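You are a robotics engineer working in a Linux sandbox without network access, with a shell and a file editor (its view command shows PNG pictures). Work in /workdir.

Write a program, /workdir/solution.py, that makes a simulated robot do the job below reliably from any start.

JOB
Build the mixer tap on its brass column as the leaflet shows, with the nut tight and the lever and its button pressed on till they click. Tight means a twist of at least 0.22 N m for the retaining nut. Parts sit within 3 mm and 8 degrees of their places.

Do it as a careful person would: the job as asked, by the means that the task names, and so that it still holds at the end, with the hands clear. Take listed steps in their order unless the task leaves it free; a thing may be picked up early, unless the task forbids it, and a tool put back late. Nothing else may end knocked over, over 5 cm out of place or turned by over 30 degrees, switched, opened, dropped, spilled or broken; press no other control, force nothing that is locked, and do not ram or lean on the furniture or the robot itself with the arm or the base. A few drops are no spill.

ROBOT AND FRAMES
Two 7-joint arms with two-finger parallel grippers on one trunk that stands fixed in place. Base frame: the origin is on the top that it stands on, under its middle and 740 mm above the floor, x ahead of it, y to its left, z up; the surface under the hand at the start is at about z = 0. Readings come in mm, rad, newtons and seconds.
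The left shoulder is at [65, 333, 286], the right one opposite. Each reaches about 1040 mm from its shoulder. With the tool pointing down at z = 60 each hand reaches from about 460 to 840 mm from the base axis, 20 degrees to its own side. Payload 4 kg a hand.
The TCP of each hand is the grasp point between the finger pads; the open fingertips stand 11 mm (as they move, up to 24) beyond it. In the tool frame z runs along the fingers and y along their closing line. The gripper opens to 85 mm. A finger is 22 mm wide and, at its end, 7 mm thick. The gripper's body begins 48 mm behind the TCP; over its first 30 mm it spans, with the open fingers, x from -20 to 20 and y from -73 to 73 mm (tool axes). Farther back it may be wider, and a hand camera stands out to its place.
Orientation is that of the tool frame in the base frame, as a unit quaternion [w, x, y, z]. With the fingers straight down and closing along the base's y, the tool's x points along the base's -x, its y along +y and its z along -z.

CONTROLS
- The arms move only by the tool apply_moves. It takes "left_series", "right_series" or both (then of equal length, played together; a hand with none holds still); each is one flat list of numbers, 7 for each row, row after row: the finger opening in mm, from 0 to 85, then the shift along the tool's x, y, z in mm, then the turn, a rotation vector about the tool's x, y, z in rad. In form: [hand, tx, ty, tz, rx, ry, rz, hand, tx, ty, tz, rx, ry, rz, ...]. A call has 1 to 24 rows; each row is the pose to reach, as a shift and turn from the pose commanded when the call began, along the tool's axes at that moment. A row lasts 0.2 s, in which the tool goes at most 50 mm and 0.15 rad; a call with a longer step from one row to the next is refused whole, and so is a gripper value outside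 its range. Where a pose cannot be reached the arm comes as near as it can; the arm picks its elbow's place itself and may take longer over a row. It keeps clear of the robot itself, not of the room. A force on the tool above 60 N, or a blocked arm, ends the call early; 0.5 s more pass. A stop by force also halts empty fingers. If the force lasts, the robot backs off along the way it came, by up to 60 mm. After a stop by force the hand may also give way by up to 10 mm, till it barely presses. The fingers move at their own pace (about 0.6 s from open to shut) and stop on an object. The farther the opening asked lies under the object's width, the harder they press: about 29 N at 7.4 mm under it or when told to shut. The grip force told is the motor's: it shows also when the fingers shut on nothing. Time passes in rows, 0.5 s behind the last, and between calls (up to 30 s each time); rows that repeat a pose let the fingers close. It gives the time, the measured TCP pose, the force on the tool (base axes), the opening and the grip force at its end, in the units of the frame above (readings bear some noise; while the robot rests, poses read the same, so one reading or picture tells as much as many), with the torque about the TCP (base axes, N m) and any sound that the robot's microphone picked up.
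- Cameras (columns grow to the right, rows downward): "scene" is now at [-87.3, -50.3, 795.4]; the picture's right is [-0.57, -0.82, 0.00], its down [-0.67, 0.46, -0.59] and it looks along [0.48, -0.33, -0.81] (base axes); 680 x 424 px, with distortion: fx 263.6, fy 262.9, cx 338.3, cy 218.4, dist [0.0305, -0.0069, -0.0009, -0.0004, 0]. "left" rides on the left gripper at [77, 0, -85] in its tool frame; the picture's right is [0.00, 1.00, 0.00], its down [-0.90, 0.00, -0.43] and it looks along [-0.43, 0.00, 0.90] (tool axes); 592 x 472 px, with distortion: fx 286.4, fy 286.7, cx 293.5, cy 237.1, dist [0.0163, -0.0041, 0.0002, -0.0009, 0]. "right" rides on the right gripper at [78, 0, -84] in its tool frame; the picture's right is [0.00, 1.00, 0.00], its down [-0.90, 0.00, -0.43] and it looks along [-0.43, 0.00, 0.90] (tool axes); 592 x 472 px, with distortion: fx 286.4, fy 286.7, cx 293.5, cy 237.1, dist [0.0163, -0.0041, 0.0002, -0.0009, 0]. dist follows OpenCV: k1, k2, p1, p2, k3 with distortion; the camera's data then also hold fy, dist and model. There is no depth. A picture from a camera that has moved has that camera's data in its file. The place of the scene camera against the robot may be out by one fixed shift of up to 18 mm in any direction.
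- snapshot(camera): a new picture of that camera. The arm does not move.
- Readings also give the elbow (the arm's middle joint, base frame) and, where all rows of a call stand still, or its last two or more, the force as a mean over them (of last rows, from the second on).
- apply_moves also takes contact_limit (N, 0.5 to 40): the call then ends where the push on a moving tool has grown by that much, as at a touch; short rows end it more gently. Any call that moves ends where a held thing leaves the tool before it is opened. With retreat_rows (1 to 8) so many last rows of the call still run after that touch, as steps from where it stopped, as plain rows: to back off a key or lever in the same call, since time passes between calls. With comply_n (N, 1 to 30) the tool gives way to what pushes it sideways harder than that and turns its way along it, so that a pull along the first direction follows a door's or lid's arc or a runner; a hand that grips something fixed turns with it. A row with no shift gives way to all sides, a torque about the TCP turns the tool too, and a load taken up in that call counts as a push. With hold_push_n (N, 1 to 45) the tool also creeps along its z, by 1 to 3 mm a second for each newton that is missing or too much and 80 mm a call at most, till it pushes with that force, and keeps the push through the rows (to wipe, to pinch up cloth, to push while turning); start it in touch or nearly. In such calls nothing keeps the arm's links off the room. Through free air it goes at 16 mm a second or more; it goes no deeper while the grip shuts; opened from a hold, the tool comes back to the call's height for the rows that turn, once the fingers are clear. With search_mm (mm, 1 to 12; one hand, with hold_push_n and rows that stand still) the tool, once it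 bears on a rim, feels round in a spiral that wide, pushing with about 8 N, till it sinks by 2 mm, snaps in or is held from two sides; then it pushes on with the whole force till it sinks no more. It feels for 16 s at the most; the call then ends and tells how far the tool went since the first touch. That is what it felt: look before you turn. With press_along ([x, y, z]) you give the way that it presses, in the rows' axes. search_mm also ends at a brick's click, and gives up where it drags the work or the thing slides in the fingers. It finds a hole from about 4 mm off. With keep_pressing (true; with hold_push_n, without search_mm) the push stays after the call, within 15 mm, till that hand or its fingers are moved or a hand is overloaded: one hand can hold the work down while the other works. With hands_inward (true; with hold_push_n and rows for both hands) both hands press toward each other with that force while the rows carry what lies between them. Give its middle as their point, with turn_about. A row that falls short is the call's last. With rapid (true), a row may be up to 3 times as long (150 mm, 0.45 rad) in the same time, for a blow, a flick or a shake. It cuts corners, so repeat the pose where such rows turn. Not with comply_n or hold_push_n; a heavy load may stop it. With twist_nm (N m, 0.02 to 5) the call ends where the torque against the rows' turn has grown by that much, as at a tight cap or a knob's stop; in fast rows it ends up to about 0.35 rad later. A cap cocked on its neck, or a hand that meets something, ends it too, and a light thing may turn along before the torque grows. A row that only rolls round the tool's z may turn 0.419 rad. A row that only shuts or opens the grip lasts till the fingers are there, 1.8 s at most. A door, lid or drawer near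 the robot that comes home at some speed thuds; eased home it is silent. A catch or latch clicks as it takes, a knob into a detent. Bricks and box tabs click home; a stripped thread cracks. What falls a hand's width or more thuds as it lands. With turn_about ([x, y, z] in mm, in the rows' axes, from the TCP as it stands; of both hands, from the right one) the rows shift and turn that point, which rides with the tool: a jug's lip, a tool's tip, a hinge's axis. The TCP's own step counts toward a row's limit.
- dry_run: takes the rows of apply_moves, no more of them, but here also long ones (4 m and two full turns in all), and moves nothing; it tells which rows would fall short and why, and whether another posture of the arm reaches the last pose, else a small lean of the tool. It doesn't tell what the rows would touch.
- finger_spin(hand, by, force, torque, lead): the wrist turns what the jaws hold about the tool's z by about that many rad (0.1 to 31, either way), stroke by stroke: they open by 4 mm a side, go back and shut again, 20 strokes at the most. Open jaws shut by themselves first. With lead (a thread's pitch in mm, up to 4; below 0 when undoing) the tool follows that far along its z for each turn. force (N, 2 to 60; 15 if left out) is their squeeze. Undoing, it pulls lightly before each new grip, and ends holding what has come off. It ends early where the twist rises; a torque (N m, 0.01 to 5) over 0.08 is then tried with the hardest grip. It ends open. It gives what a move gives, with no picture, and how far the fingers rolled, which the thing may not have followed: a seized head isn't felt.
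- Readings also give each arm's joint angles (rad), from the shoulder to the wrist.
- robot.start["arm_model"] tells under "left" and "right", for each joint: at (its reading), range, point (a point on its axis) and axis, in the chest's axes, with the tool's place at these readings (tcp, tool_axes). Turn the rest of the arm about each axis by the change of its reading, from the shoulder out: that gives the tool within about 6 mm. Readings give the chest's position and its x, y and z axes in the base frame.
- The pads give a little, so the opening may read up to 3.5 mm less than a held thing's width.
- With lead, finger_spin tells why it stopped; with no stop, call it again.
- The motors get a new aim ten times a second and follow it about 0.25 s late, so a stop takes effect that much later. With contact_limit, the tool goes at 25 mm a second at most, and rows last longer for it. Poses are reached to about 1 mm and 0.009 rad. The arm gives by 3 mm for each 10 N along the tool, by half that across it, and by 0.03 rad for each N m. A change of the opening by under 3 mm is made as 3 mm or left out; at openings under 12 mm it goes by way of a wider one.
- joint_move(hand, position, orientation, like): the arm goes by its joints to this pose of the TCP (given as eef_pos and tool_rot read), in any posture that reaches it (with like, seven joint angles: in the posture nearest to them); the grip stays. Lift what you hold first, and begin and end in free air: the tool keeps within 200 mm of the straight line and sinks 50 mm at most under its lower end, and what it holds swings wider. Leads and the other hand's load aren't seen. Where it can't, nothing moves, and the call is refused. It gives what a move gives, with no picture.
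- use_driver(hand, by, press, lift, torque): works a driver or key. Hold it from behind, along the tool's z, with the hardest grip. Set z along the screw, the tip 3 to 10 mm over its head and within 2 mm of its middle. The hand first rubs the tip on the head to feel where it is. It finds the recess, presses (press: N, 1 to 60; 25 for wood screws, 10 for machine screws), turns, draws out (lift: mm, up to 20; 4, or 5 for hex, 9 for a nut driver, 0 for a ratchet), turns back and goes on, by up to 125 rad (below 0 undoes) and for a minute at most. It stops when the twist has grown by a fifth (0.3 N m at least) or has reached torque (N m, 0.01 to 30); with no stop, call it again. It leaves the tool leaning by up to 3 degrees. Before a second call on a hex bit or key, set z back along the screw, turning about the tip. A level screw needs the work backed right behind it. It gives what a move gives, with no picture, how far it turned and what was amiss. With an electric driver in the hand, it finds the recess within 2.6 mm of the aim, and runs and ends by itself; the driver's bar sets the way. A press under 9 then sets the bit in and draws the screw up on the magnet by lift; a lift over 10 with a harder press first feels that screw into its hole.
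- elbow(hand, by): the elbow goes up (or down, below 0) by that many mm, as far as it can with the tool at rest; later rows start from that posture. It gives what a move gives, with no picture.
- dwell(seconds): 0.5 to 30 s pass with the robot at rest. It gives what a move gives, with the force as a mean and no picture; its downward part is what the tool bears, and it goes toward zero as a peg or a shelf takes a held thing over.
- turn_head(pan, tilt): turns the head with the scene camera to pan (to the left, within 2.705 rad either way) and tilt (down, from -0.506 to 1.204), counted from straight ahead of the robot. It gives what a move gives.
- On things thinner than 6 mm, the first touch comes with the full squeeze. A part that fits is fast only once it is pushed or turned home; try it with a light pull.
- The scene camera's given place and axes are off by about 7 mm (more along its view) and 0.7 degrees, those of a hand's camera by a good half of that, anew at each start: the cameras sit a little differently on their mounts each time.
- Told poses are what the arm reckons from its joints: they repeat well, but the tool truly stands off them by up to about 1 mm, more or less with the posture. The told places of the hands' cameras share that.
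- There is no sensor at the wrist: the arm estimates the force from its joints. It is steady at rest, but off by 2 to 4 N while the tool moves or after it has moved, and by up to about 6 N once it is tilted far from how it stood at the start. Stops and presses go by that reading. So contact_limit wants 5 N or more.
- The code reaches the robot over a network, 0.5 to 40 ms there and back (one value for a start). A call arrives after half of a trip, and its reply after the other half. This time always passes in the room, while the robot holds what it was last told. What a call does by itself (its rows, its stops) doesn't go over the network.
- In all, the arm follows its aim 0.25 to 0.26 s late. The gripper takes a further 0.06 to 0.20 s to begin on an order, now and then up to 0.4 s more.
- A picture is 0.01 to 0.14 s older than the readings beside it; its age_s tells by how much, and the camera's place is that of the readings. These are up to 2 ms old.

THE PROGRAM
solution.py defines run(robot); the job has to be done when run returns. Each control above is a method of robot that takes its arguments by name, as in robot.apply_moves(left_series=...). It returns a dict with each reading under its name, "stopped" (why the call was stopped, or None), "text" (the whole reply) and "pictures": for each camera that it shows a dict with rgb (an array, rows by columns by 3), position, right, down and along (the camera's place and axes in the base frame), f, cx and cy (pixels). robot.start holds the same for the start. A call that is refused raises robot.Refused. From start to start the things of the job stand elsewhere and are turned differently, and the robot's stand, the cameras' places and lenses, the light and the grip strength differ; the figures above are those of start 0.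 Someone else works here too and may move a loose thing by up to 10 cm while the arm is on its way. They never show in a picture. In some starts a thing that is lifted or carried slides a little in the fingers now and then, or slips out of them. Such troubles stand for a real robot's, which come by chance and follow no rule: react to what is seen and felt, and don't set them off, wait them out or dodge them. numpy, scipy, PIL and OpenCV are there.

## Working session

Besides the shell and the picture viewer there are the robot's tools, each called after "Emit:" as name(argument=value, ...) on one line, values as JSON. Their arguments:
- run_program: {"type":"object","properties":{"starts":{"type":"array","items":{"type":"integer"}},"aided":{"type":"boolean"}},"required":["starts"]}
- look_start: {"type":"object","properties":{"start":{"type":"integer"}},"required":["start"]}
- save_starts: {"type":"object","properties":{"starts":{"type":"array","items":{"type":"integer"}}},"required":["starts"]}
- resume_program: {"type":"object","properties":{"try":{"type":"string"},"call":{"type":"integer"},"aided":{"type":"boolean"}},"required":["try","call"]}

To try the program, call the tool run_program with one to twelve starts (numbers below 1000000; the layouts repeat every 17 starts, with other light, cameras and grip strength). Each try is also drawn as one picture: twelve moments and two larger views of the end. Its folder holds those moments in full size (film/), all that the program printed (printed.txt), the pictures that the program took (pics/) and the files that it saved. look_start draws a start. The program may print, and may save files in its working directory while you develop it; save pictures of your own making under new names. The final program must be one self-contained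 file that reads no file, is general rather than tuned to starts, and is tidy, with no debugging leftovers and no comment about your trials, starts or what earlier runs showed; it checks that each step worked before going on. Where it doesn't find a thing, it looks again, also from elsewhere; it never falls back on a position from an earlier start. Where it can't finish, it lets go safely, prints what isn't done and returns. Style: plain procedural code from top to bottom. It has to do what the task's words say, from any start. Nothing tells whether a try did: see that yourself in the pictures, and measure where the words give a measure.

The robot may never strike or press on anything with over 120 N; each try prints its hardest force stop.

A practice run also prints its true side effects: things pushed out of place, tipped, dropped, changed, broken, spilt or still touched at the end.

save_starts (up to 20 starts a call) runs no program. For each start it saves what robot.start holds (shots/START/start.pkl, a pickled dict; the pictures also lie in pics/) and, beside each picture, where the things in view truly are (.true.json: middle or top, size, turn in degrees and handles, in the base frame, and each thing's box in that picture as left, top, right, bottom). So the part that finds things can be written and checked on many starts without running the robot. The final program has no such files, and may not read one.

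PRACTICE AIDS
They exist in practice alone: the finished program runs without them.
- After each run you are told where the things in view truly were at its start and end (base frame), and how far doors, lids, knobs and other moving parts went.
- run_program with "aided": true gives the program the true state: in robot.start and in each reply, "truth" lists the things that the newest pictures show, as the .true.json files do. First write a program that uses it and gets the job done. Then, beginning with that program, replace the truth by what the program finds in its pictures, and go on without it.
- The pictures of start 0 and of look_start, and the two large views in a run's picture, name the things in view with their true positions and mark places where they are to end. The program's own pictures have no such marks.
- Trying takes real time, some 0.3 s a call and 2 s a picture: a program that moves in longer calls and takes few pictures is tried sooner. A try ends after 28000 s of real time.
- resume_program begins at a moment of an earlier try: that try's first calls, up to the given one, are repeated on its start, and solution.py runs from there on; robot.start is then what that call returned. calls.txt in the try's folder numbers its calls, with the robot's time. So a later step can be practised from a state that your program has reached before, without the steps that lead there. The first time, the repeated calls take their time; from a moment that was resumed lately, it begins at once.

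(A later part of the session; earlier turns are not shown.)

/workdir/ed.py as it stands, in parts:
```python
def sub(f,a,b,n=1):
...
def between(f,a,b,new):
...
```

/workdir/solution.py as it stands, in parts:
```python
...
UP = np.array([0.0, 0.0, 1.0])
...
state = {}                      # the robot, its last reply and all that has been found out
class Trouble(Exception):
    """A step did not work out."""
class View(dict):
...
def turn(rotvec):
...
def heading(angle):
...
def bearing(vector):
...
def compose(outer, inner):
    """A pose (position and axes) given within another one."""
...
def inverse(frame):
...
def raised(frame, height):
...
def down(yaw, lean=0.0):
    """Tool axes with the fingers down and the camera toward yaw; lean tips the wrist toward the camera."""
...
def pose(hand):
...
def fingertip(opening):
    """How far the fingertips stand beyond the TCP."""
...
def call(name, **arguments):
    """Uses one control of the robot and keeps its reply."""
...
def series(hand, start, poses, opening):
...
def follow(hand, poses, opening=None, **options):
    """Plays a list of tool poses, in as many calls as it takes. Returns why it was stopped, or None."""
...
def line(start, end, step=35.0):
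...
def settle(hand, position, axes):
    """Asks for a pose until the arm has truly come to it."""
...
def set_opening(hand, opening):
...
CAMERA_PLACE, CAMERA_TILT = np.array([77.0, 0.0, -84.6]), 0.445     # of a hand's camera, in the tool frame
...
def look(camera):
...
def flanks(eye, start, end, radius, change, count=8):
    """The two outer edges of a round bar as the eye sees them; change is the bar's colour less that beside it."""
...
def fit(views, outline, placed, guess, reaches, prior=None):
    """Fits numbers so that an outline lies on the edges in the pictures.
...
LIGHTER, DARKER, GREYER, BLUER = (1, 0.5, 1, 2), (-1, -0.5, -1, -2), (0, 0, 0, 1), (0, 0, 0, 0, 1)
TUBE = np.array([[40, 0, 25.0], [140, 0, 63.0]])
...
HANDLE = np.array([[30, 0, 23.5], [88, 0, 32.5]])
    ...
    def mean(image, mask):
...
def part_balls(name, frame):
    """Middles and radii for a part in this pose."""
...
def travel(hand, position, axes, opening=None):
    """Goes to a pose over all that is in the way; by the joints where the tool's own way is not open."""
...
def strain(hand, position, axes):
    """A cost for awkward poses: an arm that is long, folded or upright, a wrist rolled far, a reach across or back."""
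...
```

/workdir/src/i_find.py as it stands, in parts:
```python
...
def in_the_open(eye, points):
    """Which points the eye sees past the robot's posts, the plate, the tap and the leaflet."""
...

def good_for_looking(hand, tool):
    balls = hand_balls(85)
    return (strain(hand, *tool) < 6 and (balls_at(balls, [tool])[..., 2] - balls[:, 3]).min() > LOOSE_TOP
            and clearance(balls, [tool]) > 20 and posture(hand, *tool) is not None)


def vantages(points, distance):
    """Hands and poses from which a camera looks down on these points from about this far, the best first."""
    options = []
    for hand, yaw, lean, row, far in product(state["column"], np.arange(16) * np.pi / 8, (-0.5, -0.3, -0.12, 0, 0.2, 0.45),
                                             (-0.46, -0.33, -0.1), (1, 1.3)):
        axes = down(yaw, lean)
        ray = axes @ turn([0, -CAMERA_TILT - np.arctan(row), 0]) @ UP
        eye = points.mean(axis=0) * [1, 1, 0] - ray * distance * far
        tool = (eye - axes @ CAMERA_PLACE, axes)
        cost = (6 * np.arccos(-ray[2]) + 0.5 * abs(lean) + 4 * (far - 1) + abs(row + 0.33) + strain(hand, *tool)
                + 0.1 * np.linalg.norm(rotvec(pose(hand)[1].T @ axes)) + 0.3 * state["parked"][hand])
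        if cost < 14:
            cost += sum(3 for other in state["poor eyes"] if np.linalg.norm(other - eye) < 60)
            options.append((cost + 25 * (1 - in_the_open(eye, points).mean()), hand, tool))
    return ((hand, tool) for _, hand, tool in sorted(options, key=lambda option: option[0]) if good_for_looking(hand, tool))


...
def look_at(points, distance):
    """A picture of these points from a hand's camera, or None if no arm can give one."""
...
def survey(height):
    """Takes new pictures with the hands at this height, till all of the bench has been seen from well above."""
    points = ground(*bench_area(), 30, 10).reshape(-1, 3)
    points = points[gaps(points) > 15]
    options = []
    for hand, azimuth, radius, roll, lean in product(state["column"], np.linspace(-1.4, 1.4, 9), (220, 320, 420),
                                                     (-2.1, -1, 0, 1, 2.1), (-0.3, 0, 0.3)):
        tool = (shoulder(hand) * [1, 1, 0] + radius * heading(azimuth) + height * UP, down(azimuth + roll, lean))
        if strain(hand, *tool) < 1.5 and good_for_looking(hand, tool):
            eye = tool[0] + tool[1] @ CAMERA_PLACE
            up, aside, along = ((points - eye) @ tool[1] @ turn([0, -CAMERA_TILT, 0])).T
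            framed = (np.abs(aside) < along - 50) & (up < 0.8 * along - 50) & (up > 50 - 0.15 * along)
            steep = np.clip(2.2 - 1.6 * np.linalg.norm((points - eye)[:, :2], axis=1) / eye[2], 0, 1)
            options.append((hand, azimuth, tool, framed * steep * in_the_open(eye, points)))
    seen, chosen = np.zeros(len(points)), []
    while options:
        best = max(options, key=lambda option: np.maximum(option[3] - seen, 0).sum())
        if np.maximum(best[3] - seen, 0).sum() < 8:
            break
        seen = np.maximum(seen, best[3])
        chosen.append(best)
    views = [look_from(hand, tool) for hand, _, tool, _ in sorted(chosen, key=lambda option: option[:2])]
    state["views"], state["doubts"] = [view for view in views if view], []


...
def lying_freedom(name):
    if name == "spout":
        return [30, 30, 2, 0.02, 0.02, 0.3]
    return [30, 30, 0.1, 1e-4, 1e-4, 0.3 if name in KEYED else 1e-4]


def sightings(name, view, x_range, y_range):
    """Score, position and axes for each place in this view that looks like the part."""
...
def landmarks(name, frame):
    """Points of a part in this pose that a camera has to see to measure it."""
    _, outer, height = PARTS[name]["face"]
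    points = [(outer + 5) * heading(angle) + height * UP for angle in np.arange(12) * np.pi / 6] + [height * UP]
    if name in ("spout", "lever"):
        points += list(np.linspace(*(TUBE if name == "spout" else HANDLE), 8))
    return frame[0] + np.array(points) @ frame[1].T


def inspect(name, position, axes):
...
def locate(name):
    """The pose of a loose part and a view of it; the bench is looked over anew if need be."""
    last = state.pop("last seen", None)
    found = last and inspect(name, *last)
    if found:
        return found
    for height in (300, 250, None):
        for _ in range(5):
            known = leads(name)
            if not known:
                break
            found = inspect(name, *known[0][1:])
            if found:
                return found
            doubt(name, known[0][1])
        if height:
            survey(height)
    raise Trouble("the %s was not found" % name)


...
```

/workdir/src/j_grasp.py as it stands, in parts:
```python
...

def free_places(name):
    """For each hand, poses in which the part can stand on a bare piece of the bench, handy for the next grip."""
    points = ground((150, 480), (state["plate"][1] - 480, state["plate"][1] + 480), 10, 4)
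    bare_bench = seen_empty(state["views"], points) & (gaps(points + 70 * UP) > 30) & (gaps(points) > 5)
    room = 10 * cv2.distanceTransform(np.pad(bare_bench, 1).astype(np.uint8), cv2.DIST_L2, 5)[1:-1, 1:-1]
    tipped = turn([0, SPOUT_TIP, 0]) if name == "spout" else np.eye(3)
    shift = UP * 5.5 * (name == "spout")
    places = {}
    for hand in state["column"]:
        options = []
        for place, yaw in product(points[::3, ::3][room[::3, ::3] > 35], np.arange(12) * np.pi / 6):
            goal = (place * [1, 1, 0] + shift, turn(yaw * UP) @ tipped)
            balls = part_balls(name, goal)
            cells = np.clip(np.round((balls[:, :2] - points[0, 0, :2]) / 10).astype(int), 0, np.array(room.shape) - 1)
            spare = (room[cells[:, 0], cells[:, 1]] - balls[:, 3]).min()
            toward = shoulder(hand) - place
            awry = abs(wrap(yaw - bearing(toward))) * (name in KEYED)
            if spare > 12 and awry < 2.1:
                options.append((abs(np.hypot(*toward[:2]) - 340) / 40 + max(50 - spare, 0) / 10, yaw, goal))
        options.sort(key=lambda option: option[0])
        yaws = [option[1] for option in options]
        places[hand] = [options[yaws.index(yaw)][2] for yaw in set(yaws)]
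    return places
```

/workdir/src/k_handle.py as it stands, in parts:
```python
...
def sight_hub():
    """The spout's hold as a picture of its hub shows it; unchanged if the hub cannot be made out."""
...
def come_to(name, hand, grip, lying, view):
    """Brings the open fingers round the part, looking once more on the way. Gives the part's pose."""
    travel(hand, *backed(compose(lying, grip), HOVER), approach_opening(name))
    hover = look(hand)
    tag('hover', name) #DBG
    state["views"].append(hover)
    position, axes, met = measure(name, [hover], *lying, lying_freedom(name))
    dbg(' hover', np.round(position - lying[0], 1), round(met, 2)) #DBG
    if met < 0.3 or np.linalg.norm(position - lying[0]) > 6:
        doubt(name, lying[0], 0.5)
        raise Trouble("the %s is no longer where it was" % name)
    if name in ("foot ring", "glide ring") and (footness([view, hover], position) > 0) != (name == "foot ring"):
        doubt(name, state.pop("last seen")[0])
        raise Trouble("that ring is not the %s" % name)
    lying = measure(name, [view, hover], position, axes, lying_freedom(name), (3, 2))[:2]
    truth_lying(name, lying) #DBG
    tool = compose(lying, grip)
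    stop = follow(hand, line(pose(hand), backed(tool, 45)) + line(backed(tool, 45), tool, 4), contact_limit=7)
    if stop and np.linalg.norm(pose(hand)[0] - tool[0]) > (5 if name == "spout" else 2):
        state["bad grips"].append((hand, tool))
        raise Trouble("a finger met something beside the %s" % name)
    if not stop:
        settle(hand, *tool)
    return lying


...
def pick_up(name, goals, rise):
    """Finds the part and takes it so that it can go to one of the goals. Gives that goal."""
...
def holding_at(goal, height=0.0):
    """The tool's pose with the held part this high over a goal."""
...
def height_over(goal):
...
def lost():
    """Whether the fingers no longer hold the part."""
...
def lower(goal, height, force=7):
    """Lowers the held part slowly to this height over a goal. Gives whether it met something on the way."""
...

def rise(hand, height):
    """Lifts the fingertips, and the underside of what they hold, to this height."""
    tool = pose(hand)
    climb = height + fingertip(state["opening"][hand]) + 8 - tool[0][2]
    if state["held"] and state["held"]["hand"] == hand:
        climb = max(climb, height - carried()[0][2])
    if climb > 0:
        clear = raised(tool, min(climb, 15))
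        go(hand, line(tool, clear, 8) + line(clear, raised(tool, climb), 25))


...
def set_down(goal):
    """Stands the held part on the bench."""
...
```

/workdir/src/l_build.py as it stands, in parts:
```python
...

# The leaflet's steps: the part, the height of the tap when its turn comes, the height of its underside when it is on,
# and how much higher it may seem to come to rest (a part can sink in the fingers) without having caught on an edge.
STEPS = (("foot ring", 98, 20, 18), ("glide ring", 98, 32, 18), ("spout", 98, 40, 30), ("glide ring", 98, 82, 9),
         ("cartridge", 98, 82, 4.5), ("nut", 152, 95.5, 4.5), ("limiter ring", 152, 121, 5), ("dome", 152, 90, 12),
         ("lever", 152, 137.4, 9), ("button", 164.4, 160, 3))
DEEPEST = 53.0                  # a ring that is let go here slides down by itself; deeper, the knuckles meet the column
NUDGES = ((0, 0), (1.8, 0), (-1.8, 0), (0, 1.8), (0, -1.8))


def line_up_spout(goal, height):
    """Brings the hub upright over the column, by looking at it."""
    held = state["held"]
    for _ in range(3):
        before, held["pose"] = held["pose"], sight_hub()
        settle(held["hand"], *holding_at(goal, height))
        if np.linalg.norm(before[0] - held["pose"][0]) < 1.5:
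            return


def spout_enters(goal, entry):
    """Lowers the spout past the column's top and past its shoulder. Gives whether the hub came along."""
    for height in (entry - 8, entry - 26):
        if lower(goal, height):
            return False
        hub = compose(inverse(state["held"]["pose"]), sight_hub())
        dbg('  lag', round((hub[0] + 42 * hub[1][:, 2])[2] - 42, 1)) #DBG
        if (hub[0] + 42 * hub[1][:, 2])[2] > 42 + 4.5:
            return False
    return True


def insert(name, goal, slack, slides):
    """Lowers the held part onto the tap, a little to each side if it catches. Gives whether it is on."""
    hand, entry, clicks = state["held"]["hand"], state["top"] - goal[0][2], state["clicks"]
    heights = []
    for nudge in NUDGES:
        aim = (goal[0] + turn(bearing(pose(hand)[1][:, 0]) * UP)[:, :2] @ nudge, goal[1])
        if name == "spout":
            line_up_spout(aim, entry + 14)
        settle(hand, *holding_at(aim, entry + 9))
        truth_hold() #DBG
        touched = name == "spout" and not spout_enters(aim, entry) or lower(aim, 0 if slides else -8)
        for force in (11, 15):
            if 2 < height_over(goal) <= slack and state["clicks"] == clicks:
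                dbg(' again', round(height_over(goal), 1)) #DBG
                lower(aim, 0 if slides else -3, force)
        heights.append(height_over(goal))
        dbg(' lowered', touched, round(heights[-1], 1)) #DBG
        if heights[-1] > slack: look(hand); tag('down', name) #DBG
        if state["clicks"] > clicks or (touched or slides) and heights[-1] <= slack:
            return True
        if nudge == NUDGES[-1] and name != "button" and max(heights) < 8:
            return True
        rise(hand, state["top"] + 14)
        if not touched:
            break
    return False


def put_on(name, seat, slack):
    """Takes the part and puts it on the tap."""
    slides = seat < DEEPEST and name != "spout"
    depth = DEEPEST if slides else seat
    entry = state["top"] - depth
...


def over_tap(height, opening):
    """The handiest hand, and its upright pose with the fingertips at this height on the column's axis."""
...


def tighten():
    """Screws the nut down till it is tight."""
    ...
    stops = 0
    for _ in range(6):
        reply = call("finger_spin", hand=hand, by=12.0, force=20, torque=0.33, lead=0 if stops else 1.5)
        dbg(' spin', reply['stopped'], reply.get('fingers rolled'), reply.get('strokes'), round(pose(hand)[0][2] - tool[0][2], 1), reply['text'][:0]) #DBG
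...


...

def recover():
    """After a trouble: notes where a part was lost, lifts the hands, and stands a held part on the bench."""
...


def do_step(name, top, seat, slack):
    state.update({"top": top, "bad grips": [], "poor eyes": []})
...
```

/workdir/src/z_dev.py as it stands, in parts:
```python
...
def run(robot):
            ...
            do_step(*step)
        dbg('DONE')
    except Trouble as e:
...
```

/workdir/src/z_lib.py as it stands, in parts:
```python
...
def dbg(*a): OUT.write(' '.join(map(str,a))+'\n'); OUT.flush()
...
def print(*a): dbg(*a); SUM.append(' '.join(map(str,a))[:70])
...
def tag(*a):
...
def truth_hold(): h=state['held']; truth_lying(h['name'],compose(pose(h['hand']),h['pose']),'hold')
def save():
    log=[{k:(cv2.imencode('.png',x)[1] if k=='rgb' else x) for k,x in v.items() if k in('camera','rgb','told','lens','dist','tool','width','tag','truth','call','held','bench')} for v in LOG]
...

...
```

```bash
cd /workdir; cat src/y2.py | tail -20; echo ------; cat src/y1.py | tail -20; cat ed.py; cat mk.sh; cat dev.py; cat t_shadow.py; cat t_det.py; cat t_detr.py
```

```text
        state['held']={k:v['held'][k] for k in('hand','name','pose')}; h=state['held']['hand']; state['opening'][h]=0; state['parked'][h]=False
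    return d
def st(h):
    r=state['reply']; return f"F{np.round(r[h+'_contact_force'],0)} T{np.round(r[h+'_torque'],2)} w{r[h+'_width']} {r.get('heard') or ''} {(r['stopped'] or '')[:200]}"

def run(robot):
    np.set_printoptions(precision=2,suppress=True)
    try:
        get_ready(robot); state['poor eyes']=[]; state['bad grips']=[]
        p,A=pickle.load(open('/workdir/v/side.pkl','rb'))
        L=p+np.array([[-26,0,0],[-26,0,42],[26,0,0],[26,0,42],[60,0,33],[100,0,48],[140,0,63],[170,0,70],[165,0,30]])@A.T
        for dist in (310,310,310,260,260):
            v=look_at(L,dist); tag('inspect','spout'); state['poor eyes'].append(camera_pose(v)[0]); state['views'].append(v)
        for k in range(3):
            hand,grip,goal=choose_grip('spout',(p,A),seats('spout',40),72)
            dbg(hand,state['dbg_cost'],grip[0]); tool=compose((p,A),grip)
            travel(hand,*backed(tool,HOVER),37); look(hand); tag('hover','spout'); state['bad grips'].append((hand,tool)); move(hand,*backed(tool,120))
    except Exception:
        import traceback; _print('CRASH',traceback.format_exc()[-900:])
    finally: save()
------
        state['held']={k:v['held'][k] for k in('hand','name','pose')}; h=state['held']['hand']; state['opening'][h]=0; state['parked'][h]=False
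    return d
def st(h):
    r=state['reply']; return f"F{np.round(r[h+'_contact_force'],0)} T{np.round(r[h+'_torque'],2)} w{r[h+'_width']} {r.get('heard') or ''} {(r['stopped'] or '')[:200]}"

def tt():
    t=true_held()[1]; return f"true tilt {t['tilt']} ext {t['foot_top_z'][1]-t['foot_top_z'][0]} cz {t['centre'][2]:.1f} in hand {np.round(true_held()[0],1)}"
def run(robot):
    restore(robot,'030_start140',[],98,-179); hand=state['held']['hand']
    goal=seats('spout',40)[hand][0]; entry=58
    goal=compose(goal,compose((21*UP,turn([0,-0.015,0])),(-21*UP,np.eye(3))))
    for off in ((0,0),(1.5,0),(0,-1.5),(-1.5,0),(1,1.3)):
        aim=(goal[0]+[*off,0],goal[1])
        line_up_spout(goal,entry+14); settle(hand,*holding_at(goal,entry+9)); _print(off,tt())
        lower(goal,entry-8); settle(hand,*holding_at(aim,entry-8))
        t=lower(aim,-8); h=height_over(goal); t0=state['reply']['t']; _print('  touch',round(h,1),tt())
        if h>3:
            r=call('apply_moves',**series(hand,pose(hand),[pose(hand)]*4,0),hold_push_n=10,search_mm=3,press_along=(-pose(hand)[1][2]).tolist())
            _print('  ->',round(height_over(goal),1),np.round(carried()[0]-goal[0],1),'dt',round(r['t']-t0,1),st(hand)[:150],tt())
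        rise(hand,112)
def sub(f,a,b,n=1):
    f='/workdir/src/'+f if '/' not in f else f
    s=open(f).read(); assert a in s,(f,a); assert n==0 or s.count(a)==n,(f,a,s.count(a)); open(f,'w').write(s.replace(a,b))
def between(f,a,b,new):
    f='/workdir/src/'+f
    s=open(f).read(); i=s.index(a); j=s.index(b,i+1) if b else len(s); open(f,'w').write(s[:i]+new+s[j:])
#!/bin/bash
# usage: mk.sh main [layout]
cd /workdir
cat src/[a-s]_*.py src/$1.py > solution.py
if [ -n "$2" ]; then python3 - <<P
import pickle,glob
R=sorted(glob.glob('/workdir/runs/00[89]_*/data.pkl'),key=lambda f:int(f.split('start')[1].split('/')[0]))
t=pickle.load(open(R[$2],'rb'))['truth']
s=open('solution.py').read().replace('__TRUE__',repr(t)); open('solution.py','w').write(s)
P
fi
python3 -c "import ast;ast.parse(open('/workdir/solution.py').read())"
import pickle,json,glob,time,sys
for f in sorted(glob.glob('/workdir/src/[a-s]_*.py')): exec(compile(open(f).read(),f,'exec'))
from mont import mont
np.set_printoptions(precision=2,suppress=True,linewidth=200)
def fresh():
    state.setdefault('bench',{})
    state.update(mount={c:np.zeros(6) for c in ('left','right','scene')},offset={c:np.zeros(3) for c in ('left','right','scene')})
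fresh()
def load(f):
    d=pickle.load(open(f,'rb'))
    d['log']=[View(v,rgb=cv2.imdecode(v['rgb'],1)) for v in d['log']]
    state.update(model=d['model'],chest=d['chest'])
    L=d['log']
    for a,b in zip(L,L[1:]):
        if a.get('truth') is not None and b.get('truth'):
            a['truth']=a['truth']+[t for t in b['truth'] if t['foot_top_z'][0]<10 and not any(u['name']==t['name'] and (t['name']!='glide ring' or np.linalg.norm(np.subtract(u['centre'],t['centre']))<30) for u in a['truth'])]
    return d
def bgr(v): return np.ascontiguousarray(v['rgb'][:,:,::-1])

RUNS=sorted(glob.glob('/workdir/runs/00[89]_*/data.pkl'),key=lambda f:int(f.split('start')[1].split('/')[0]))
def draw(v,pts,size=400,margin=20,extra=None,box=None):
    px=project(v,pts); 
    if box is None:
        c=(px.max(0)+px.min(0))/2; r=(px.max(0)-px.min(0)).max()/2+margin
    else: c,r=box
    k=size/(2*r); M=np.array([[k,0,size/2-k*c[0]],[0,k,size/2-k*c[1]]])
    im=cv2.warpAffine(np.clip(shades(v)[:,:,2::-1]*[100,120,100],0,255).astype(np.uint8),M,(size,size),flags=cv2.INTER_CUBIC)
    for p in px@M[:,:2].T+M[:,2]: cv2.circle(im,(int(p[0]*8),int(p[1]*8)),8,(255,0,255),-1,cv2.LINE_AA,3)
    if extra is not None:
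        for p in extra@M[:,:2].T+M[:,2]: cv2.circle(im,(int(p[0]*8),int(p[1]*8)),8,(0,255,255),-1,cv2.LINE_AA,3)
    return im
from scipy.optimize import least_squares
def geofit(views,outline,placed,guess,reaches,prior):
    """outline(x,eye)->(rows,visible); everything may depend on x"""
    x=np.array(guess,float); guess=x.copy(); prior=np.array(prior,float)
    for reach in reaches:
        E=[]
        for v in views:
            p,A,m=placed(x,v); eye=A.T@(camera_pose(v,m)[0]-p)
            rows,vis=outline(x,eye); vis=vis&in_sight(v,p+rows[:,:3]@A.T)
            if not vis.any(): continue
            r=rows[vis]; px=project(v,p+r[:,:3]@A.T,m); n=left_of(px,project(v,p+(r[:,:3]+0.1*r[:,3:6])@A.T,m))
            o,s=find_edges(v,px,n,r[:,6:],reach); E.append((v,eye,vis,px+n*o[:,None],n,np.clip((s-0.04)/0.12,0,1)))
        def res(x):
            out=[]
            for v,eye,vis,f,n,w in E:
                p,A,m=placed(x,v); r=outline(x,eye)[0][vis]
                out.append(w*np.sum((project(v,p+r[:,:3]@A.T,m)-f)*n,1))
            return np.concatenate(out+[(x-guess)/prior*0.3])
        s=least_squares(res,x,loss='cauchy',f_scale=max(0.4,reach/4),x_scale=prior,max_nfev=12); x=s.x
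    r=s.fun[:-len(x)]
    return x,float(np.median(np.abs(r))),E

import os
CAL=pickle.load(open('/workdir/cal.pkl','rb'))
_cache={}
def layout(i):
    if i not in _cache: _cache[i]=load(RUNS[i])
    d=_cache[i]; fresh(); state['bench']={}; state.update(model=d['model'],chest=d['chest'])
    state['column']={}
    for h,(c,yaw,m) in CAL[i].items(): state['mount'][h]=m; state['column'][h]=c; state['front']=turn((yaw+np.pi)*UP); state['plate']=c
    state.update(built=[],top=98,held=None,parked={h:True for h in HANDS},leaflet=leaflet_block(state['plate']+[65,0,0],0,260))
    for v in d['log']: 
        if v['tag'] in('cal','survey'): colours(v)
    return d
def seen_truth(d,v,name):
    ts=[t for t in (v['truth'] or []) if t['name']==name] or d['truth'][name]
    return min(ts,key=lambda t:np.linalg.norm(project(v,np.array(t['centre']))-[293,190]))
def crop(v,c,r,size=300,gain=1):
    px=project(v,np.array(c,float)); k=size/(2*r*286/np.linalg.norm(camera_pose(v)[0]-c)); M=np.array([[k,0,size/2-k*px[0]],[0,k,size/2-k*px[1]]])
    return cv2.warpAffine(np.clip(shades(v)[:,:,2::-1]*[100,120,100]*gain,0,255).astype(np.uint8),M,(size,size),flags=cv2.INTER_CUBIC)
def true_pose(t):
    n=t['name']; c=np.array(t['centre'],float); A=turn(np.radians(t['yaw']-90)*UP)
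    if n=='swivel spout': A=A@turn([0,np.radians(t['tilt']),0]); return c-A@[73,0,39.5],A
    c[2]=t['foot_top_z'][0]
    if n=='tap lever': c=c-37*A[:,0]
    if n=='mixer cartridge': c=c-2*A[:,0]
    return c,A
NAMES={'foot ring': 'foot ring', 'glide ring': 'glide ring', 'swivel spout': 'spout', 'mixer cartridge': 'cartridge', 'retaining nut': 'nut', 'limiter ring': 'limiter ring', 'cover dome': 'dome', 'tap lever': 'lever', 'cover button': 'button'}

def dbg(*a): print(*a)
def trace(*a): pass
def note(*a): pass
def tag(*a): pass
def run_data(r):
    f=glob.glob(f'/workdir/runs/{r}*/data.pkl')[0]; d=load(f); state['bench']={}
    state.update({k:d[k] for k in('mount','column','front','plate','leaflet')}); state.update(built=[],top=98,held=None,parked={h:True for h in HANDS},doubts=[]); state['poor eyes']=[]; state['bad grips']=[]
    for v in d['log']:
        if v['tag'] in('cal',''): colours(v)
    fresh(); state['mount']=dict(d['mount'])
    if d.get('offset'): state['offset']=d['offset']
    else: recal(d,f)
    return d
def recal(d,f):
    g=f.replace('data.pkl','recal.pkl')
    if not os.path.exists(g):
        out={}
        for h in d['column']:
            V=[v for v in d['log'] if v['camera']==h and v['tag']=='cal']; state['offset'][h]=told_offset(V)
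            out[h]=(state['offset'][h],)+fit_plate(V,d['column'][h]-state['offset'][h]*[1,1,0],bearing(-state['front'][:,0]),d['mount'][h])
        pickle.dump(out,open(g,'wb'))
    for h,(e,c,yaw,m,met) in pickle.load(open(g,'rb')).items(): state['offset'][h]=e; state['column'][h]=c; state['mount'][h]=m
PLATE={}
def plate_true(start):
    if not PLATE:
        for i in range(17):
            c=np.mean([x[0] for x in CAL[i].values()],0); PLATE[i]=np.array([round((c[0]-35)/50)*50+35,round((c[1]-15)/50)*50+15,0.])
    return PLATE[start%17]
def shot(s):
    r=pickle.load(open(f'/workdir/shots/{s}/start.pkl','rb')); fresh(); state['bench']={}; state['reply']=r
    return [as_view(c,p) for c,p in r['pictures'].items()]
def all_runs(first=8):
    """yields (label, data) with state set up"""
    for i in range(17):
        if first>9: break
        d=layout(i); state['doubts']=[]; state['views']=[v for v in d['log'] if v['camera'] in CAL[i]]
        state['leaflet']=find_leaflet([v for v in state['views'] if v['tag'] in('cal','survey')])
        d['views']=state['views']; yield f'L{i}',d
        _cache.pop(i)
    for f in sorted(glob.glob('/workdir/runs/0*/data.pkl')):
        r=f.split('/')[3]
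        if int(r[:3])<max(first,23): continue
        d=run_data(r)
        if not d['column']: continue
        d['views']=[v for v in d['log'] if v['camera'] in d['column']]; yield r[1:3]+'_'+r.split('start')[1],d
def lk_crop(d,i,n,size=220):
    v=d['log'][i]; eye=camera_pose(v)[0]; t=min([t for t in v['truth'] if NAMES.get(t['name'])==n],key=lambda t:np.hypot(*(t['centre']-eye)[:2])); c=np.array(t['centre'])
    R={'lever':65,'spout':115,'button':25,'cartridge':38,'limiter ring':30}.get(n,45)
    im=crop(v,c,R,size); px=project(v,c); r=R*286/np.linalg.norm(eye-c); k=size/(2*r); M=np.array([[k,0,size/2-k*px[0]],[0,k,size/2-k*px[1]]])
    return np.vstack([im,cv2.cvtColor((cv2.warpAffine(likeness(v,PARTS[n]['tint']),M,(size,size))*255).astype(np.uint8),8)])
def get(lab):
    return layout(int(lab[1:])) if lab[0]=='L' else run_data('0%s_start%s'%tuple(lab.split('_')))
exec(open('dev.py').read())
for lab,d in all_runs():
    if lab[0]!='L': break
    state['bad grips']=[]; state['built']=['spout']; state['reply']={}
    for tn,ts in d['truth'].items():
        n=NAMES.get(tn)
        if n in (None,'foot ring','spout'): continue
        for t in ts:
            if t['foot_top_z'][0]>10: continue
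            ly=true_pose(t); b=part_balls(n,ly); loc=(b[:,:3]-state['plate'])@state['front']
            dist=(np.hypot(loc[:,0]-np.clip(loc[:,0],40,161),loc[:,1])-b[:,3]).min()
            if dist<75:
                step=[s for s in STEPS if s[0]==n][-1]; state['top']=step[1]
                c=choose_grip(n,ly,seats(n,step[2]),step[1]-step[2]+14)
                print(lab,n,np.round((ly[0]-state['plate'])@state['front']),'dist %.0f'%dist,'cost %.1f'%state['dbg_cost'],c and 'tilt %.2f'%np.arccos(min(1,-compose(ly,c[1])[1][2,2])),flush=True)
exec(open('dev.py').read())
# close-view detection: true score and best false score
part=int(sys.argv[1]); want=sys.argv[2:]
res=[]
for k,(lab,d) in enumerate(all_runs()):
    if k%2!=part: continue
    for i,v in enumerate(d['log']):
        if v['camera'] not in state['column'] or not v.get('truth') or v.get('held') or v['tag'].endswith(('shut','hover','left')): continue
        eye=camera_pose(v)[0]
        if eye[2]>345 or eye[2]<170: continue
        state['built']=['spout'] if any(t['name']=='swivel spout' and abs(t['centre'][2]-78)<5 for t in v['truth']) else []
        for t in v['truth']:
            n=NAMES.get(t['name'])
            if not n or (want and n.split()[0] not in want) or t['foot_top_z'][0]>10 or t['tilt']>30: continue
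            p,A=true_pose(t)
            if np.hypot(*(p-eye)[:2])>0.45*eye[2] or (n!='spout' and eye[2]>290): continue
            L=landmarks(n,(p,A))
            if not in_sight(v,L).all() or in_the_open(eye,L).mean()<0.8: continue
            f=sightings(n,v,*[(m-160,m+160) for m in p[:2]])
            same=[true_pose(u)[0] for u in v['truth'] if NAMES.get(u['name'])==n or (n.endswith(('t ring','e ring')) and u['name'] in('foot ring','glide ring'))]
            tr=[e for e in f if np.hypot(*(e[1]-p)[:2])<8]; fa=[e for e in f if min(np.hypot(*(e[1]-q)[:2]) for q in same)>8]
            yaw=abs(wrap(bearing(tr[0][2][:,0])-bearing(A[:,0]))) if tr and n in KEYED else 0
            res.append((n,lab,i,tr[0][0] if tr else 0,fa[0][0] if fa else 0,np.hypot(*(tr[0][1]-p)[:2]) if tr else 0,yaw,np.hypot(*(p-eye)[:2])/eye[2],p))
pickle.dump(res,open(f'v/det{part}.pkl','wb'))
exec(open('dev.py').read())
lim=float(sys.argv[1]) if sys.argv[1:] else 9
R=sum([pickle.load(open(f'v/det{p}.pkl','rb')) for p in (0,1)],[])
for n in PARTS:
    r=[e for e in R if e[0]==n and e[7]<lim]
    if not r: continue
    print(n,len(r),'true',np.percentile([e[3] for e in r],[5,25,50]),'low',[f'{e[1]}:{e[2]} {e[3]:.2f}' for e in sorted(r,key=lambda e:e[3])[:5]],'\n    false',[f'{e[1]}:{e[2]} {e[4]:.2f}' for e in sorted(r,key=lambda e:-e[4])[:3]],'err',np.percentile([e[5] for e in r],[50,95]),'yaw',np.percentile([e[6] for e in r],[50,95,100]))
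```

```bash
cd /workdir; export OMP_NUM_THREADS=1; cp -r src src_bak_0945; (time python3 t_det.py 0 spout) > v/det0.txt 2>&1 & (time python3 t_det.py 1 spout) > v/det1.txt 2>&1; wait; cat v/det0.txt v/det1.txt; python3 t_detr.py; cat runs/030_start144/log.txt | head -150
```

```text
real	0m43.552s
user	0m42.937s
sys	0m0.346s

real	0m39.753s
user	0m38.523s
sys	0m0.551s
spout 45 true [0.35 0.45 0.56] low ['25_110:44 0.32', '30_139:32 0.33', 'L6:37 0.34', 'L8:29 0.35', 'L7:37 0.36'] 
    false ['24_12:39 0.15', 'L14:33 0.14', 'L14:32 0.14'] err [1.56 3.24] yaw [0.01 0.02 0.03]
plate 3.0 [ 385. -435.   20.]
cal right 7 [ 385.9 -434.5    0. ] 0.96 [ 1.8 -2.4  5.8]
== foot ring call 68 t 91.5 q3 0.651
 inspect foot ring [ 277. -748.    0.] ['0.46 [ 278. -747.]']
 plan right True 0.3 tilt 0.0 [-0.  0. 21.]
 hover [2.  0.5 0. ] 0.54
 footness 7.32 -0.009 0.079
Trying again, since that ring is not the foot ring.
 inspect foot ring [232. -23.   0.] ['0.79 [233. -23.]']
 plan right True 0.3 tilt 0.0 [-0. -0. 21.]
 hover [0. 0. 0.] 0.92
 footness 10.74 -0.138 0.193
  T lying [-0.3  1.4  0. ] tilt 0 0 
 shut 57.6
  T hold [-0.3  1.3  0. ] tilt 0 0 
  T hold [ 0.6 -0.2  0. ] tilt 0 0 
 lowered False 0.0
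== glide ring call 97 t 142.7 q3 0.517
 inspect glide ring [ 278. -747.    0.] ['0.98 [ 278. -747.]']
 plan right True 1.1 tilt 0.0 [ 0.  0. 21.]
 hover [0. 0. 0.] 1.0
 footness 8.83 0.038 0.085
  T lying [0.4 0.  0. ] tilt 0 0 
Trying again, since a finger met something beside the glide ring.
 inspect glide ring [ 278. -747.    0.] ['0.95 [ 339. -730.]']
 inspect glide ring [ 339. -730.    0.] ['0.97 [ 339. -730.]']
 plan right True 0.2 tilt 0.0 [-0.  0. 21.]
 hover [0.4 0.2 0. ] 0.95
 footness 7.92 0.015 0.09
  T lying [ 0.7 -0.1 -0. ] tilt 0 0 
 shut 56.8
  T hold [ 0.8  0.  -0. ] tilt 0 0 
  T hold [ 0.6  0.2 -0.4] tilt 0 0 
 lowered False 0.4
== spout call 131 t 190.8 q3 0.475
 inspect spout [ 394. -164.    8.] ['0.49 [ 394. -165.]']
 plan right True 8.6 tilt 0.21 [85.  2. 53.]
 hover [ 0.4 -1.1  5.1] 0.58
  T lying [ 2.3  0.2 -2.9] tilt 14 18 yaw -0
 shut 20.3
  T hold [ 2.5  0.8 -3.1] tilt 14 18 yaw -0
  hub [-0.6 -3.2] [2.5 1.4] 0.53
  hub [0. 0.] [0.1 0.4] 0.45
  SLID 151 apply_moves [-1.6  0.7 -0.7] tilt 1 z [109.0, 193.0] w 20.3
  T hold [-0.2  0.6 -1.5] tilt 0 2 yaw -0
  hub [-0.4  3.3] [-2.3 -0.9] 0.43
  lag -0.2
  hub [ 0.3 -2.6] [ 2.2 -0.2] 0.38
  lag 0.7
 lowered True 0.1
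== glide ring call 163 t 250.1 q3 0.721
 inspect glide ring [ 278. -747.    0.] []
 inspect glide ring [233. -22.   0.] []
 inspect glide ring [ 222. -265.    0.] ['0.95 [ 222. -266.]']
 plan right True 3.2 tilt 0.3 [ 1.  1. 23.]
 hover [0.3 0.8 0. ] 0.92
 footness 6.48 0.155 0.034
  T lying [ 0.6  1.2 -0.1] tilt 0 0 
 shut 56.8
  T hold [ 0.5  1.4 -0.1] tilt 0 0 
  T hold [ 1.6 -0.1  0.5] tilt 0 1 
 lowered True 0.5
== cartridge call 191 t 293.1 q3 1.265
 inspect cartridge [ 406. -698.    0.] ['0.66 [ 405. -698.]']
 plan right True 0.7 tilt 0.0 [ 0.  0. 73.]
 hover [-0.1  0.5  0. ] 0.94
  T lying [ 1.  -0.2  0.1] tilt 0 0 yaw -1
 shut 9.1
  T hold [ 0.9 -0.   0.1] tilt 0 0 yaw -1
  SLID 206 apply_moves [-0.6 -2.1 -0.1] tilt 0 z [113.0, 183.0] w 8.7
  T hold [0.6 0.7 0. ] tilt 0 0 yaw -0
 lowered True 0.1
== nut call 213 t 330.7 q3 0.738
 inspect nut [ 263. -591.    0.] ['0.75 [ 262. -591.]']
 plan right True 0.0 tilt 0.0 [-0.  0. 28.]
 hover [ 0.5 -0.4  0. ] 0.96
  T lying [ 0.6 -0.4  0. ] tilt 0 0 
 shut 50.7
  T hold [0.8 0.2 0. ] tilt 0 0 
  T hold [ 1.   0.3 -0.1] tilt 0 0 
 lowered True 0.5
 spin None 12.008 5 -3.1 
 spin the twist at the wrist rose to the torque asked for 6.894 5 -4.9 
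 spin the twist at the wrist rose to the torque asked for 0.0 2 -5.3 
== limiter ring call 246 t 482.6 q3 0.894
 inspect limiter ring [ 226. -103.    0.] ['0.98 [ 226. -103.]']
 plan right True 0.1 tilt 0.0 [-0. -0. 25.]
 hover [0.2 0.  0. ] 0.88
  T lying [ 0.4  1.6 -0. ] tilt 0 0 
 shut 33.2
  T hold [ 0.2  0.5 -0. ] tilt 0 0 
  T hold [0.5 0.3 0.1] tilt 0 0 
 lowered True 0.6
== dome call 269 t 525.6 q3 0.604
 inspect dome [ 380. -617.    0.] ['0.97 [ 380. -618.]']
 plan right True 0.0 tilt 0.0 [-0.  0. 31.]
 hover [-0.2  0.4  0. ] 0.97
  T lying [0.6 0.5 0.1] tilt 0 0 
 shut 59.3
  T hold [ 0.5 -0.8  0.1] tilt 0 0 
  T hold [0.4 0.8 0.2] tilt 1 1 
 lowered True 0.6
== lever call 292 t 562.8 q3 0.606
 inspect lever [ 225. -392.    0.] []
 inspect lever [ 444. -152.    0.] []
 inspect lever [ 527. -630.    0.] []
 inspect lever [ 536. -443.   -0.] []
 inspect lever [ 537. -537.    0.] []
untwist right [ 1.8 -0.2  1.7  1.8  0.2  1.4 -0.2]
untwist right [-1.1  0.5 -1.6  1.7  0.5  1.5 -0.6]
 inspect lever [ 224. -391.    0.] ['0.60 [ 226. -390.]']
 plan right True 19.4 tilt 0.7 [-8.  5. 30.]
 hover [-0.7  0.4 -0. ] 0.75
  T lying [1.5 1.8 0. ] tilt 0 0 yaw -1
 shut 41.6
  T hold [1.7 1.6 0. ] tilt 0 0 yaw -1
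  SLID 354 apply_moves [22.7  2.2  8.4] tilt 51 z [103.0, 218.0] w 41.2
  T hold [-9.1 11.7 64.7] tilt 0 51 yaw 6
 lowered True 24.3
  T hold [-8.9 11.5 64.8] tilt 0 51 yaw 6
 lowered True 24.4
  T hold [-8.5 12.4 64.8] tilt 0 51 yaw 6
 lowered True 24.4
  T hold [-8.8 11.6 64.9] tilt 0 51 yaw 6
 lowered True 24.5
  T hold [-8.5 11.7 64.7] tilt 0 52 yaw 6
 lowered True 24.4
Trying again, since the lever does not go on.
  SLID 388 apply_moves [21.4  2.6  7. ] tilt 48 z [-25.0, 87.0] w 41.2
  SLID 389 apply_moves [9.9 3.  4.3] tilt 25 z [-29.0, 52.0] w 41.2
 inspect lever [241. -43.   0.] []
 inspect lever [ 225. -367.    0.] []
 inspect lever [ 324. -391.    0.] []
 inspect lever [ 245. -551.    0.] []
 inspect lever [ 231. -498.    0.] []
 inspect lever [ 170. -519.   -0.] []
untwist right [-1.1  0.5 -1.7  1.7  0.5  1.5 -0.6]
 inspect lever [248. -34.   0.] ['0.87 [248. -34.]']
 plan right True 0.2 tilt 0.0 [ 0. -0. 28.]
 hover [-0.1  0.4  0. ] 0.8
  T lying [ 0.2  1.  -0. ] tilt 0 0 yaw -0
 shut 42.0
  T hold [-0.6  0.9 -0. ] tilt 0 0 yaw 1
  T hold [ 0.9 -0.2  0.2] tilt 0 0 yaw 1
 lowered True 11.7
  T hold [ 0.8 -0.6  0.7] tilt 0 0 yaw 0
 lowered True 12.7
  T hold [1.  0.1 0.7] tilt 0 0 yaw 1
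 lowered True 13.0
  T hold [0.3 0.3 0.5] tilt 0 0 yaw 0
```

```bash
cd /workdir; cat > /tmp/e1.py <<'EOF'
exec(open('/workdir/ed.py').read())
# framing
sub('i_find.py','''def good_for_looking(hand, tool):''','''def in_frame(tool, points, margin):
    """Which points a hand's camera has in its picture, over the fingers and with this margin, with the tool in this pose."""
    up, aside, along = ((points - tool[0] - tool[1] @ CAMERA_PLACE) @ tool[1] @ turn([0, -CAMERA_TILT, 0])).T
    return (np.abs(aside) < along - margin) & (up < 0.8 * along - margin) & (up > margin - 0.15 * along)


def good_for_looking(hand, tool):''')
sub('i_find.py','''            up, aside, along = ((points - eye) @ tool[1] @ turn([0, -CAMERA_TILT, 0])).T
            framed = (np.abs(aside) < along - 50) & (up < 0.8 * along - 50) & (up > 50 - 0.15 * along)
''','')
sub('i_find.py','framed * steep * in_the_open(eye, points)','in_frame(tool, points, 50) * steep * in_the_open(eye, points)')
sub('i_find.py','''            options.append((cost + 25 * (1 - in_the_open(eye, points).mean()), hand, tool))''',
'''            cost += 25 * (1 - in_the_open(eye, points).mean()) + 10 * (1 - in_frame(tool, points, 22).mean())
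            options.append((cost, hand, tool))''')
sub('i_find.py','''        points += list(np.linspace(*(TUBE if name == "spout" else HANDLE), 8))
''','''        points += list(np.linspace(*(TUBE if name == "spout" else HANDLE), 8))
    if name == "spout":
        points += [(172, 0, 45), (161, 0, 28), (0, 0, 0)]
''')
sub('k_handle.py','''    if met < 0.3 or np.linalg.norm(position - lying[0]) > 6:''','''    least, farthest = (0.18, 10) if name == "spout" else (0.3, 6)
    if met < least or np.linalg.norm(position - lying[0]) > farthest:''')
# shadow
sub('j_grasp.py','''def free_places(name):''','''def spout_gap(balls):
    """How far these balls lie, seen from above, from the line that the tube of the mounted spout takes."""
    x, y, _ = ((balls[:, :3] - state["plate"]) @ state["front"]).T
    return (np.hypot(x - np.clip(x, 40, 161), y) - balls[:, 3]).min()


def free_places(name):''')
sub('j_grasp.py','''            if spare > 12 and awry < 2.1:''','''            if spare > 12 and awry < 2.1 and (name == "spout" or spout_gap(balls) > 55):''')
sub('k_handle.py','''def rise(hand, height):''','''def feel(reach):
    """Presses the held part, which bears on an edge, straight down and lets it feel round for the way in."""
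    hand = state["held"]["hand"]
    tool = pose(hand)
    reply = call("apply_moves", **series(hand, tool, [tool] * 4, 0), hold_push_n=10, search_mm=reach, press_along=(-tool[1][2]).tolist())
    dbg('  feel', np.round(pose(hand)[0] - tool[0], 1), str(reply['stopped'])[:90]) #DBG
    if lost():
        raise Trouble("the %s slipped out" % state["held"]["name"])


def rise(hand, height):''')
between('l_build.py','# The leaflet\'s steps','def line_up_spout','''# The leaflet's steps: the part, the height of the tap when its turn comes, the height of its underside when it is on,
# and how much higher it may seem to come to rest (a part can sink in the fingers) without having caught on an edge.
STEPS = (("foot ring", 98, 20, 18), ("glide ring", 98, 32, 18), ("spout", 98, 40, 9), ("glide ring", 98, 82, 9),
         ("cartridge", 98, 82, 6), ("nut", 152, 95.5, 9), ("limiter ring", 152, 121, 6), ("dome", 152, 90, 12),
         ("lever", 152, 137.4, 9), ("button", 164.4, 160, 3))
DEEPEST = 53.0                  # a ring that is let go here slides down by itself; deeper, the knuckles meet the column


''')
between('l_build.py','def spout_enters','def put_on','''def spout_enters(goal, entry):
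    """Lowers the spout over the column's top. Gives whether the hub came along, and did not tip up in the fingers."""
    if lower(goal, entry - 10):
        return False
    hub = compose(inverse(state["held"]["pose"]), sight_hub())
    dbg('  lag', round((hub[0] + 42 * hub[1][:, 2])[2] - 42, 1)) #DBG
    return (hub[0] + 42 * hub[1][:, 2])[2] < 42 + 4.5


def aims(name, goal):
    """Where to bring the part down, try after try, and how widely it may then feel round."""
    if name != "spout":
        return [(goal, 4), (goal, 7)]
    # A hub that catches on its tube's side still finds its way; on the far side it tips up and wedges.
    shifts = ((-0.4, 0, 0), (-1.4, 0, 0), (-0.9, 1.2, 0), (-0.9, -1.2, 0), (0.7, 0, 0))
    return [(compose(goal, (np.array(shift), turn([0, -0.013, 0]))), 3) for shift in shifts]


def insert(name, goal, slack, slides):
    """Lowers the held part onto the tap, feeling its way where it catches. Gives whether it is on."""
    hand, entry, clicks = state["held"]["hand"], state["top"] - goal[0][2], state["clicks"]
    for aim, reach in aims(name, goal):
        aim = stress(name, aim) #DBG
        if name == "spout":
            line_up_spout(aim, entry + 14)
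        settle(hand, *holding_at(aim, entry + 9))
        truth_hold() #DBG
        if name != "spout" or spout_enters(aim, entry):
            touched, before = lower(aim, 0 if slides else -8), np.inf
            dbg(' lowered', touched, round(height_over(goal), 1)) #DBG
            while touched and 2 < height_over(goal) < before - 1.5 and state["clicks"] == clicks:
                before = height_over(goal)
                feel(reach)
                dbg(' felt', round(height_over(goal), 1)) #DBG
                truth_hold() #DBG
            if height_over(goal) > slack: look(hand); tag('down', name) #DBG
            if state["clicks"] > clicks or (touched or slides) and height_over(goal) <= slack:
                return True
        rise(hand, state["top"] + 14)
    return False


''')
between('l_build.py','def over_tap','def tighten','''def over_tap(height, opening, forward=0.0, front=None):
    """The handiest hand, and its upright pose with the fingertips at this height on the column's axis."""
    options = [(strain(hand, column + UP * 200, down(yaw)) + 0.5 * state["parked"][hand], hand, column, down(yaw))
               for hand, column in state["column"].items() for yaw in bearing(state["front"][:, 0]) + np.arange(8) * np.pi / 4]
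    _, hand, column, axes = min(options, key=lambda option: option[0])
    return hand, (column + UP * (height + fingertip(opening)), axes)


'''.replace(', forward=0.0, front=None',''))
sub('l_build.py','''    for _ in range(6):
        reply = call("finger_spin", hand=hand, by=12.0, force=20, torque=0.33, lead=0 if stops else 1.5)''',
'''    for torque in (0.33, 0.33, 0.33, 0.33, 0.27, 0.27, 0.27):
        reply = call("finger_spin", hand=hand, by=12.0, force=20, torque=torque, lead=0 if stops else 1.5)''')
sub('l_build.py','''def recover():''','''def spout_yaw():
    """By how much the mounted spout is turned from the front, as a picture of its tube shows."""
    tube = np.array([[100, 0, 85.0], [148, 0, 101.0]])
    view = look_at(state["plate"] + np.linspace(*tube, 8) @ state["front"].T + 25 * UP, 330)
    if view is None:
        raise Trouble("no camera can look at the spout")
    tag('yaw', 'spout') #DBG

    def placed(numbers, _):
        return state["column"][view["camera"]], turn(numbers[0] * UP) @ state["front"], None

    (yaw,), met = max((fit([view], lambda eye: flanks(eye, *tube, 9, GREYER, 20), placed, [guess], (5, 3, 2))
                       for guess in np.arange(-0.6, 0.61, 0.04)), key=lambda each: each[1])
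    dbg(' spout yaw', round(np.degrees(yaw), 1), round(met, 2), [t['yaw'] for t in view['truth'] or [] if 'spout' in t['name']], np.degrees(bearing(state['front'][:, 0]))) #DBG
    if met < 0.5:
        raise Trouble("the spout's tube cannot be made out")
    return yaw


def straighten_spout():
    """Checks that the spout points to the front; if it does not, shuts the fingers round the place where its tube belongs."""
    for _ in range(5):
        yaw = spout_yaw()
        if abs(yaw) < 0.022:
            return
        yaw = bearing(state["front"][:, 0]) + yaw - np.clip(yaw, -0.16, 0.16)
        options = [(hand, (column + 135 * heading(yaw) + 104 * UP, down(yaw + np.pi, lean)))
                   for (hand, column), lean in product(state["column"].items(), (0, -0.15, -0.3))]
        hand, tool = min(options, key=lambda option: strain(option[0], *option[1]))
        travel(hand, *raised(tool, 60), 85)
        if not follow(hand, line(pose(hand), tool, 4), contact_limit=7):
            settle(hand, *tool)
            set_opening(hand, 0)
            set_opening(hand, 60)
        rise(hand, 150)
    raise Trouble("the spout does not point to the front")


def recover():''')
sub('l_build.py','''def do_step(name, top, seat, slack):''','''def make_room():
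    """Moves aside the parts that the spout would hang over, since a hand could hardly get them out from there."""
    line_of_tube = state["plate"] + np.linspace([70, 0, 35], [200, 0, 35], 8) @ state["front"].T
    for _ in range(4):
        view = look_at(np.vstack([line_of_tube + side * state["front"][:, 1] for side in (-60, 0, 60)]), 270)
        if view is None:
            return
        tag('room') #DBG
        state["views"].append(view)
        around = [(middle - 170, middle + 170) for middle in line_of_tube[4, :2]]
        found = [(score, name, frame) for name, *_ in STEPS[3:] for score, *frame in sightings(name, view, *around)
                 if score > 0.25 and spout_gap(part_balls(name, frame)) < 22]
        dbg(' room', [(round(s, 2), n, np.round(f[0])) for s, n, f in found]) #DBG
        if not found:
            return
        _, name, state["last seen"] = max(found, key=lambda each: each[0])
        try:
            set_down(pick_up(name, free_places(name), 100))
        except Trouble as trouble:
            print("Trying again, since %s." % trouble)
            recover()
        survey(320)


def do_step(name, top, seat, slack):''')
sub('l_build.py','''    state.pop("last seen", None)
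    clicks = state["clicks"]''','''    if name == "spout":
        make_room()
    state.pop("last seen", None)
    clicks = state["clicks"]''')
sub('z_dev.py','''        dbg('DONE')''','''        straighten_spout()
        dbg('DONE')''')
for f in('z_dev.py','z_lib.py'):
    sub(f,'''def save():''','''STRESS=0.0; RNG=np.random.default_rng(int(time.time()*1000)%100000)
def stress(name,aim):
    if not STRESS: return aim
    d=heading(RNG.uniform(0,6.28))*STRESS*(0.5 if name=='spout' else 1); dbg(' stress',np.round(d@aim[1],1))
    return aim[0]+d,aim[1]
def save():''')
EOF
python3 /tmp/e1.py; sed -i 's/^STRESS=0.0/STRESS=2.5/' src/z_dev.py; ./mk.sh z_dev; grep -n "STRESS=" solution.py
```

```text
1700:STRESS=2.5; RNG=np.random.default_rng(int(time.time()*1000)%100000)
```

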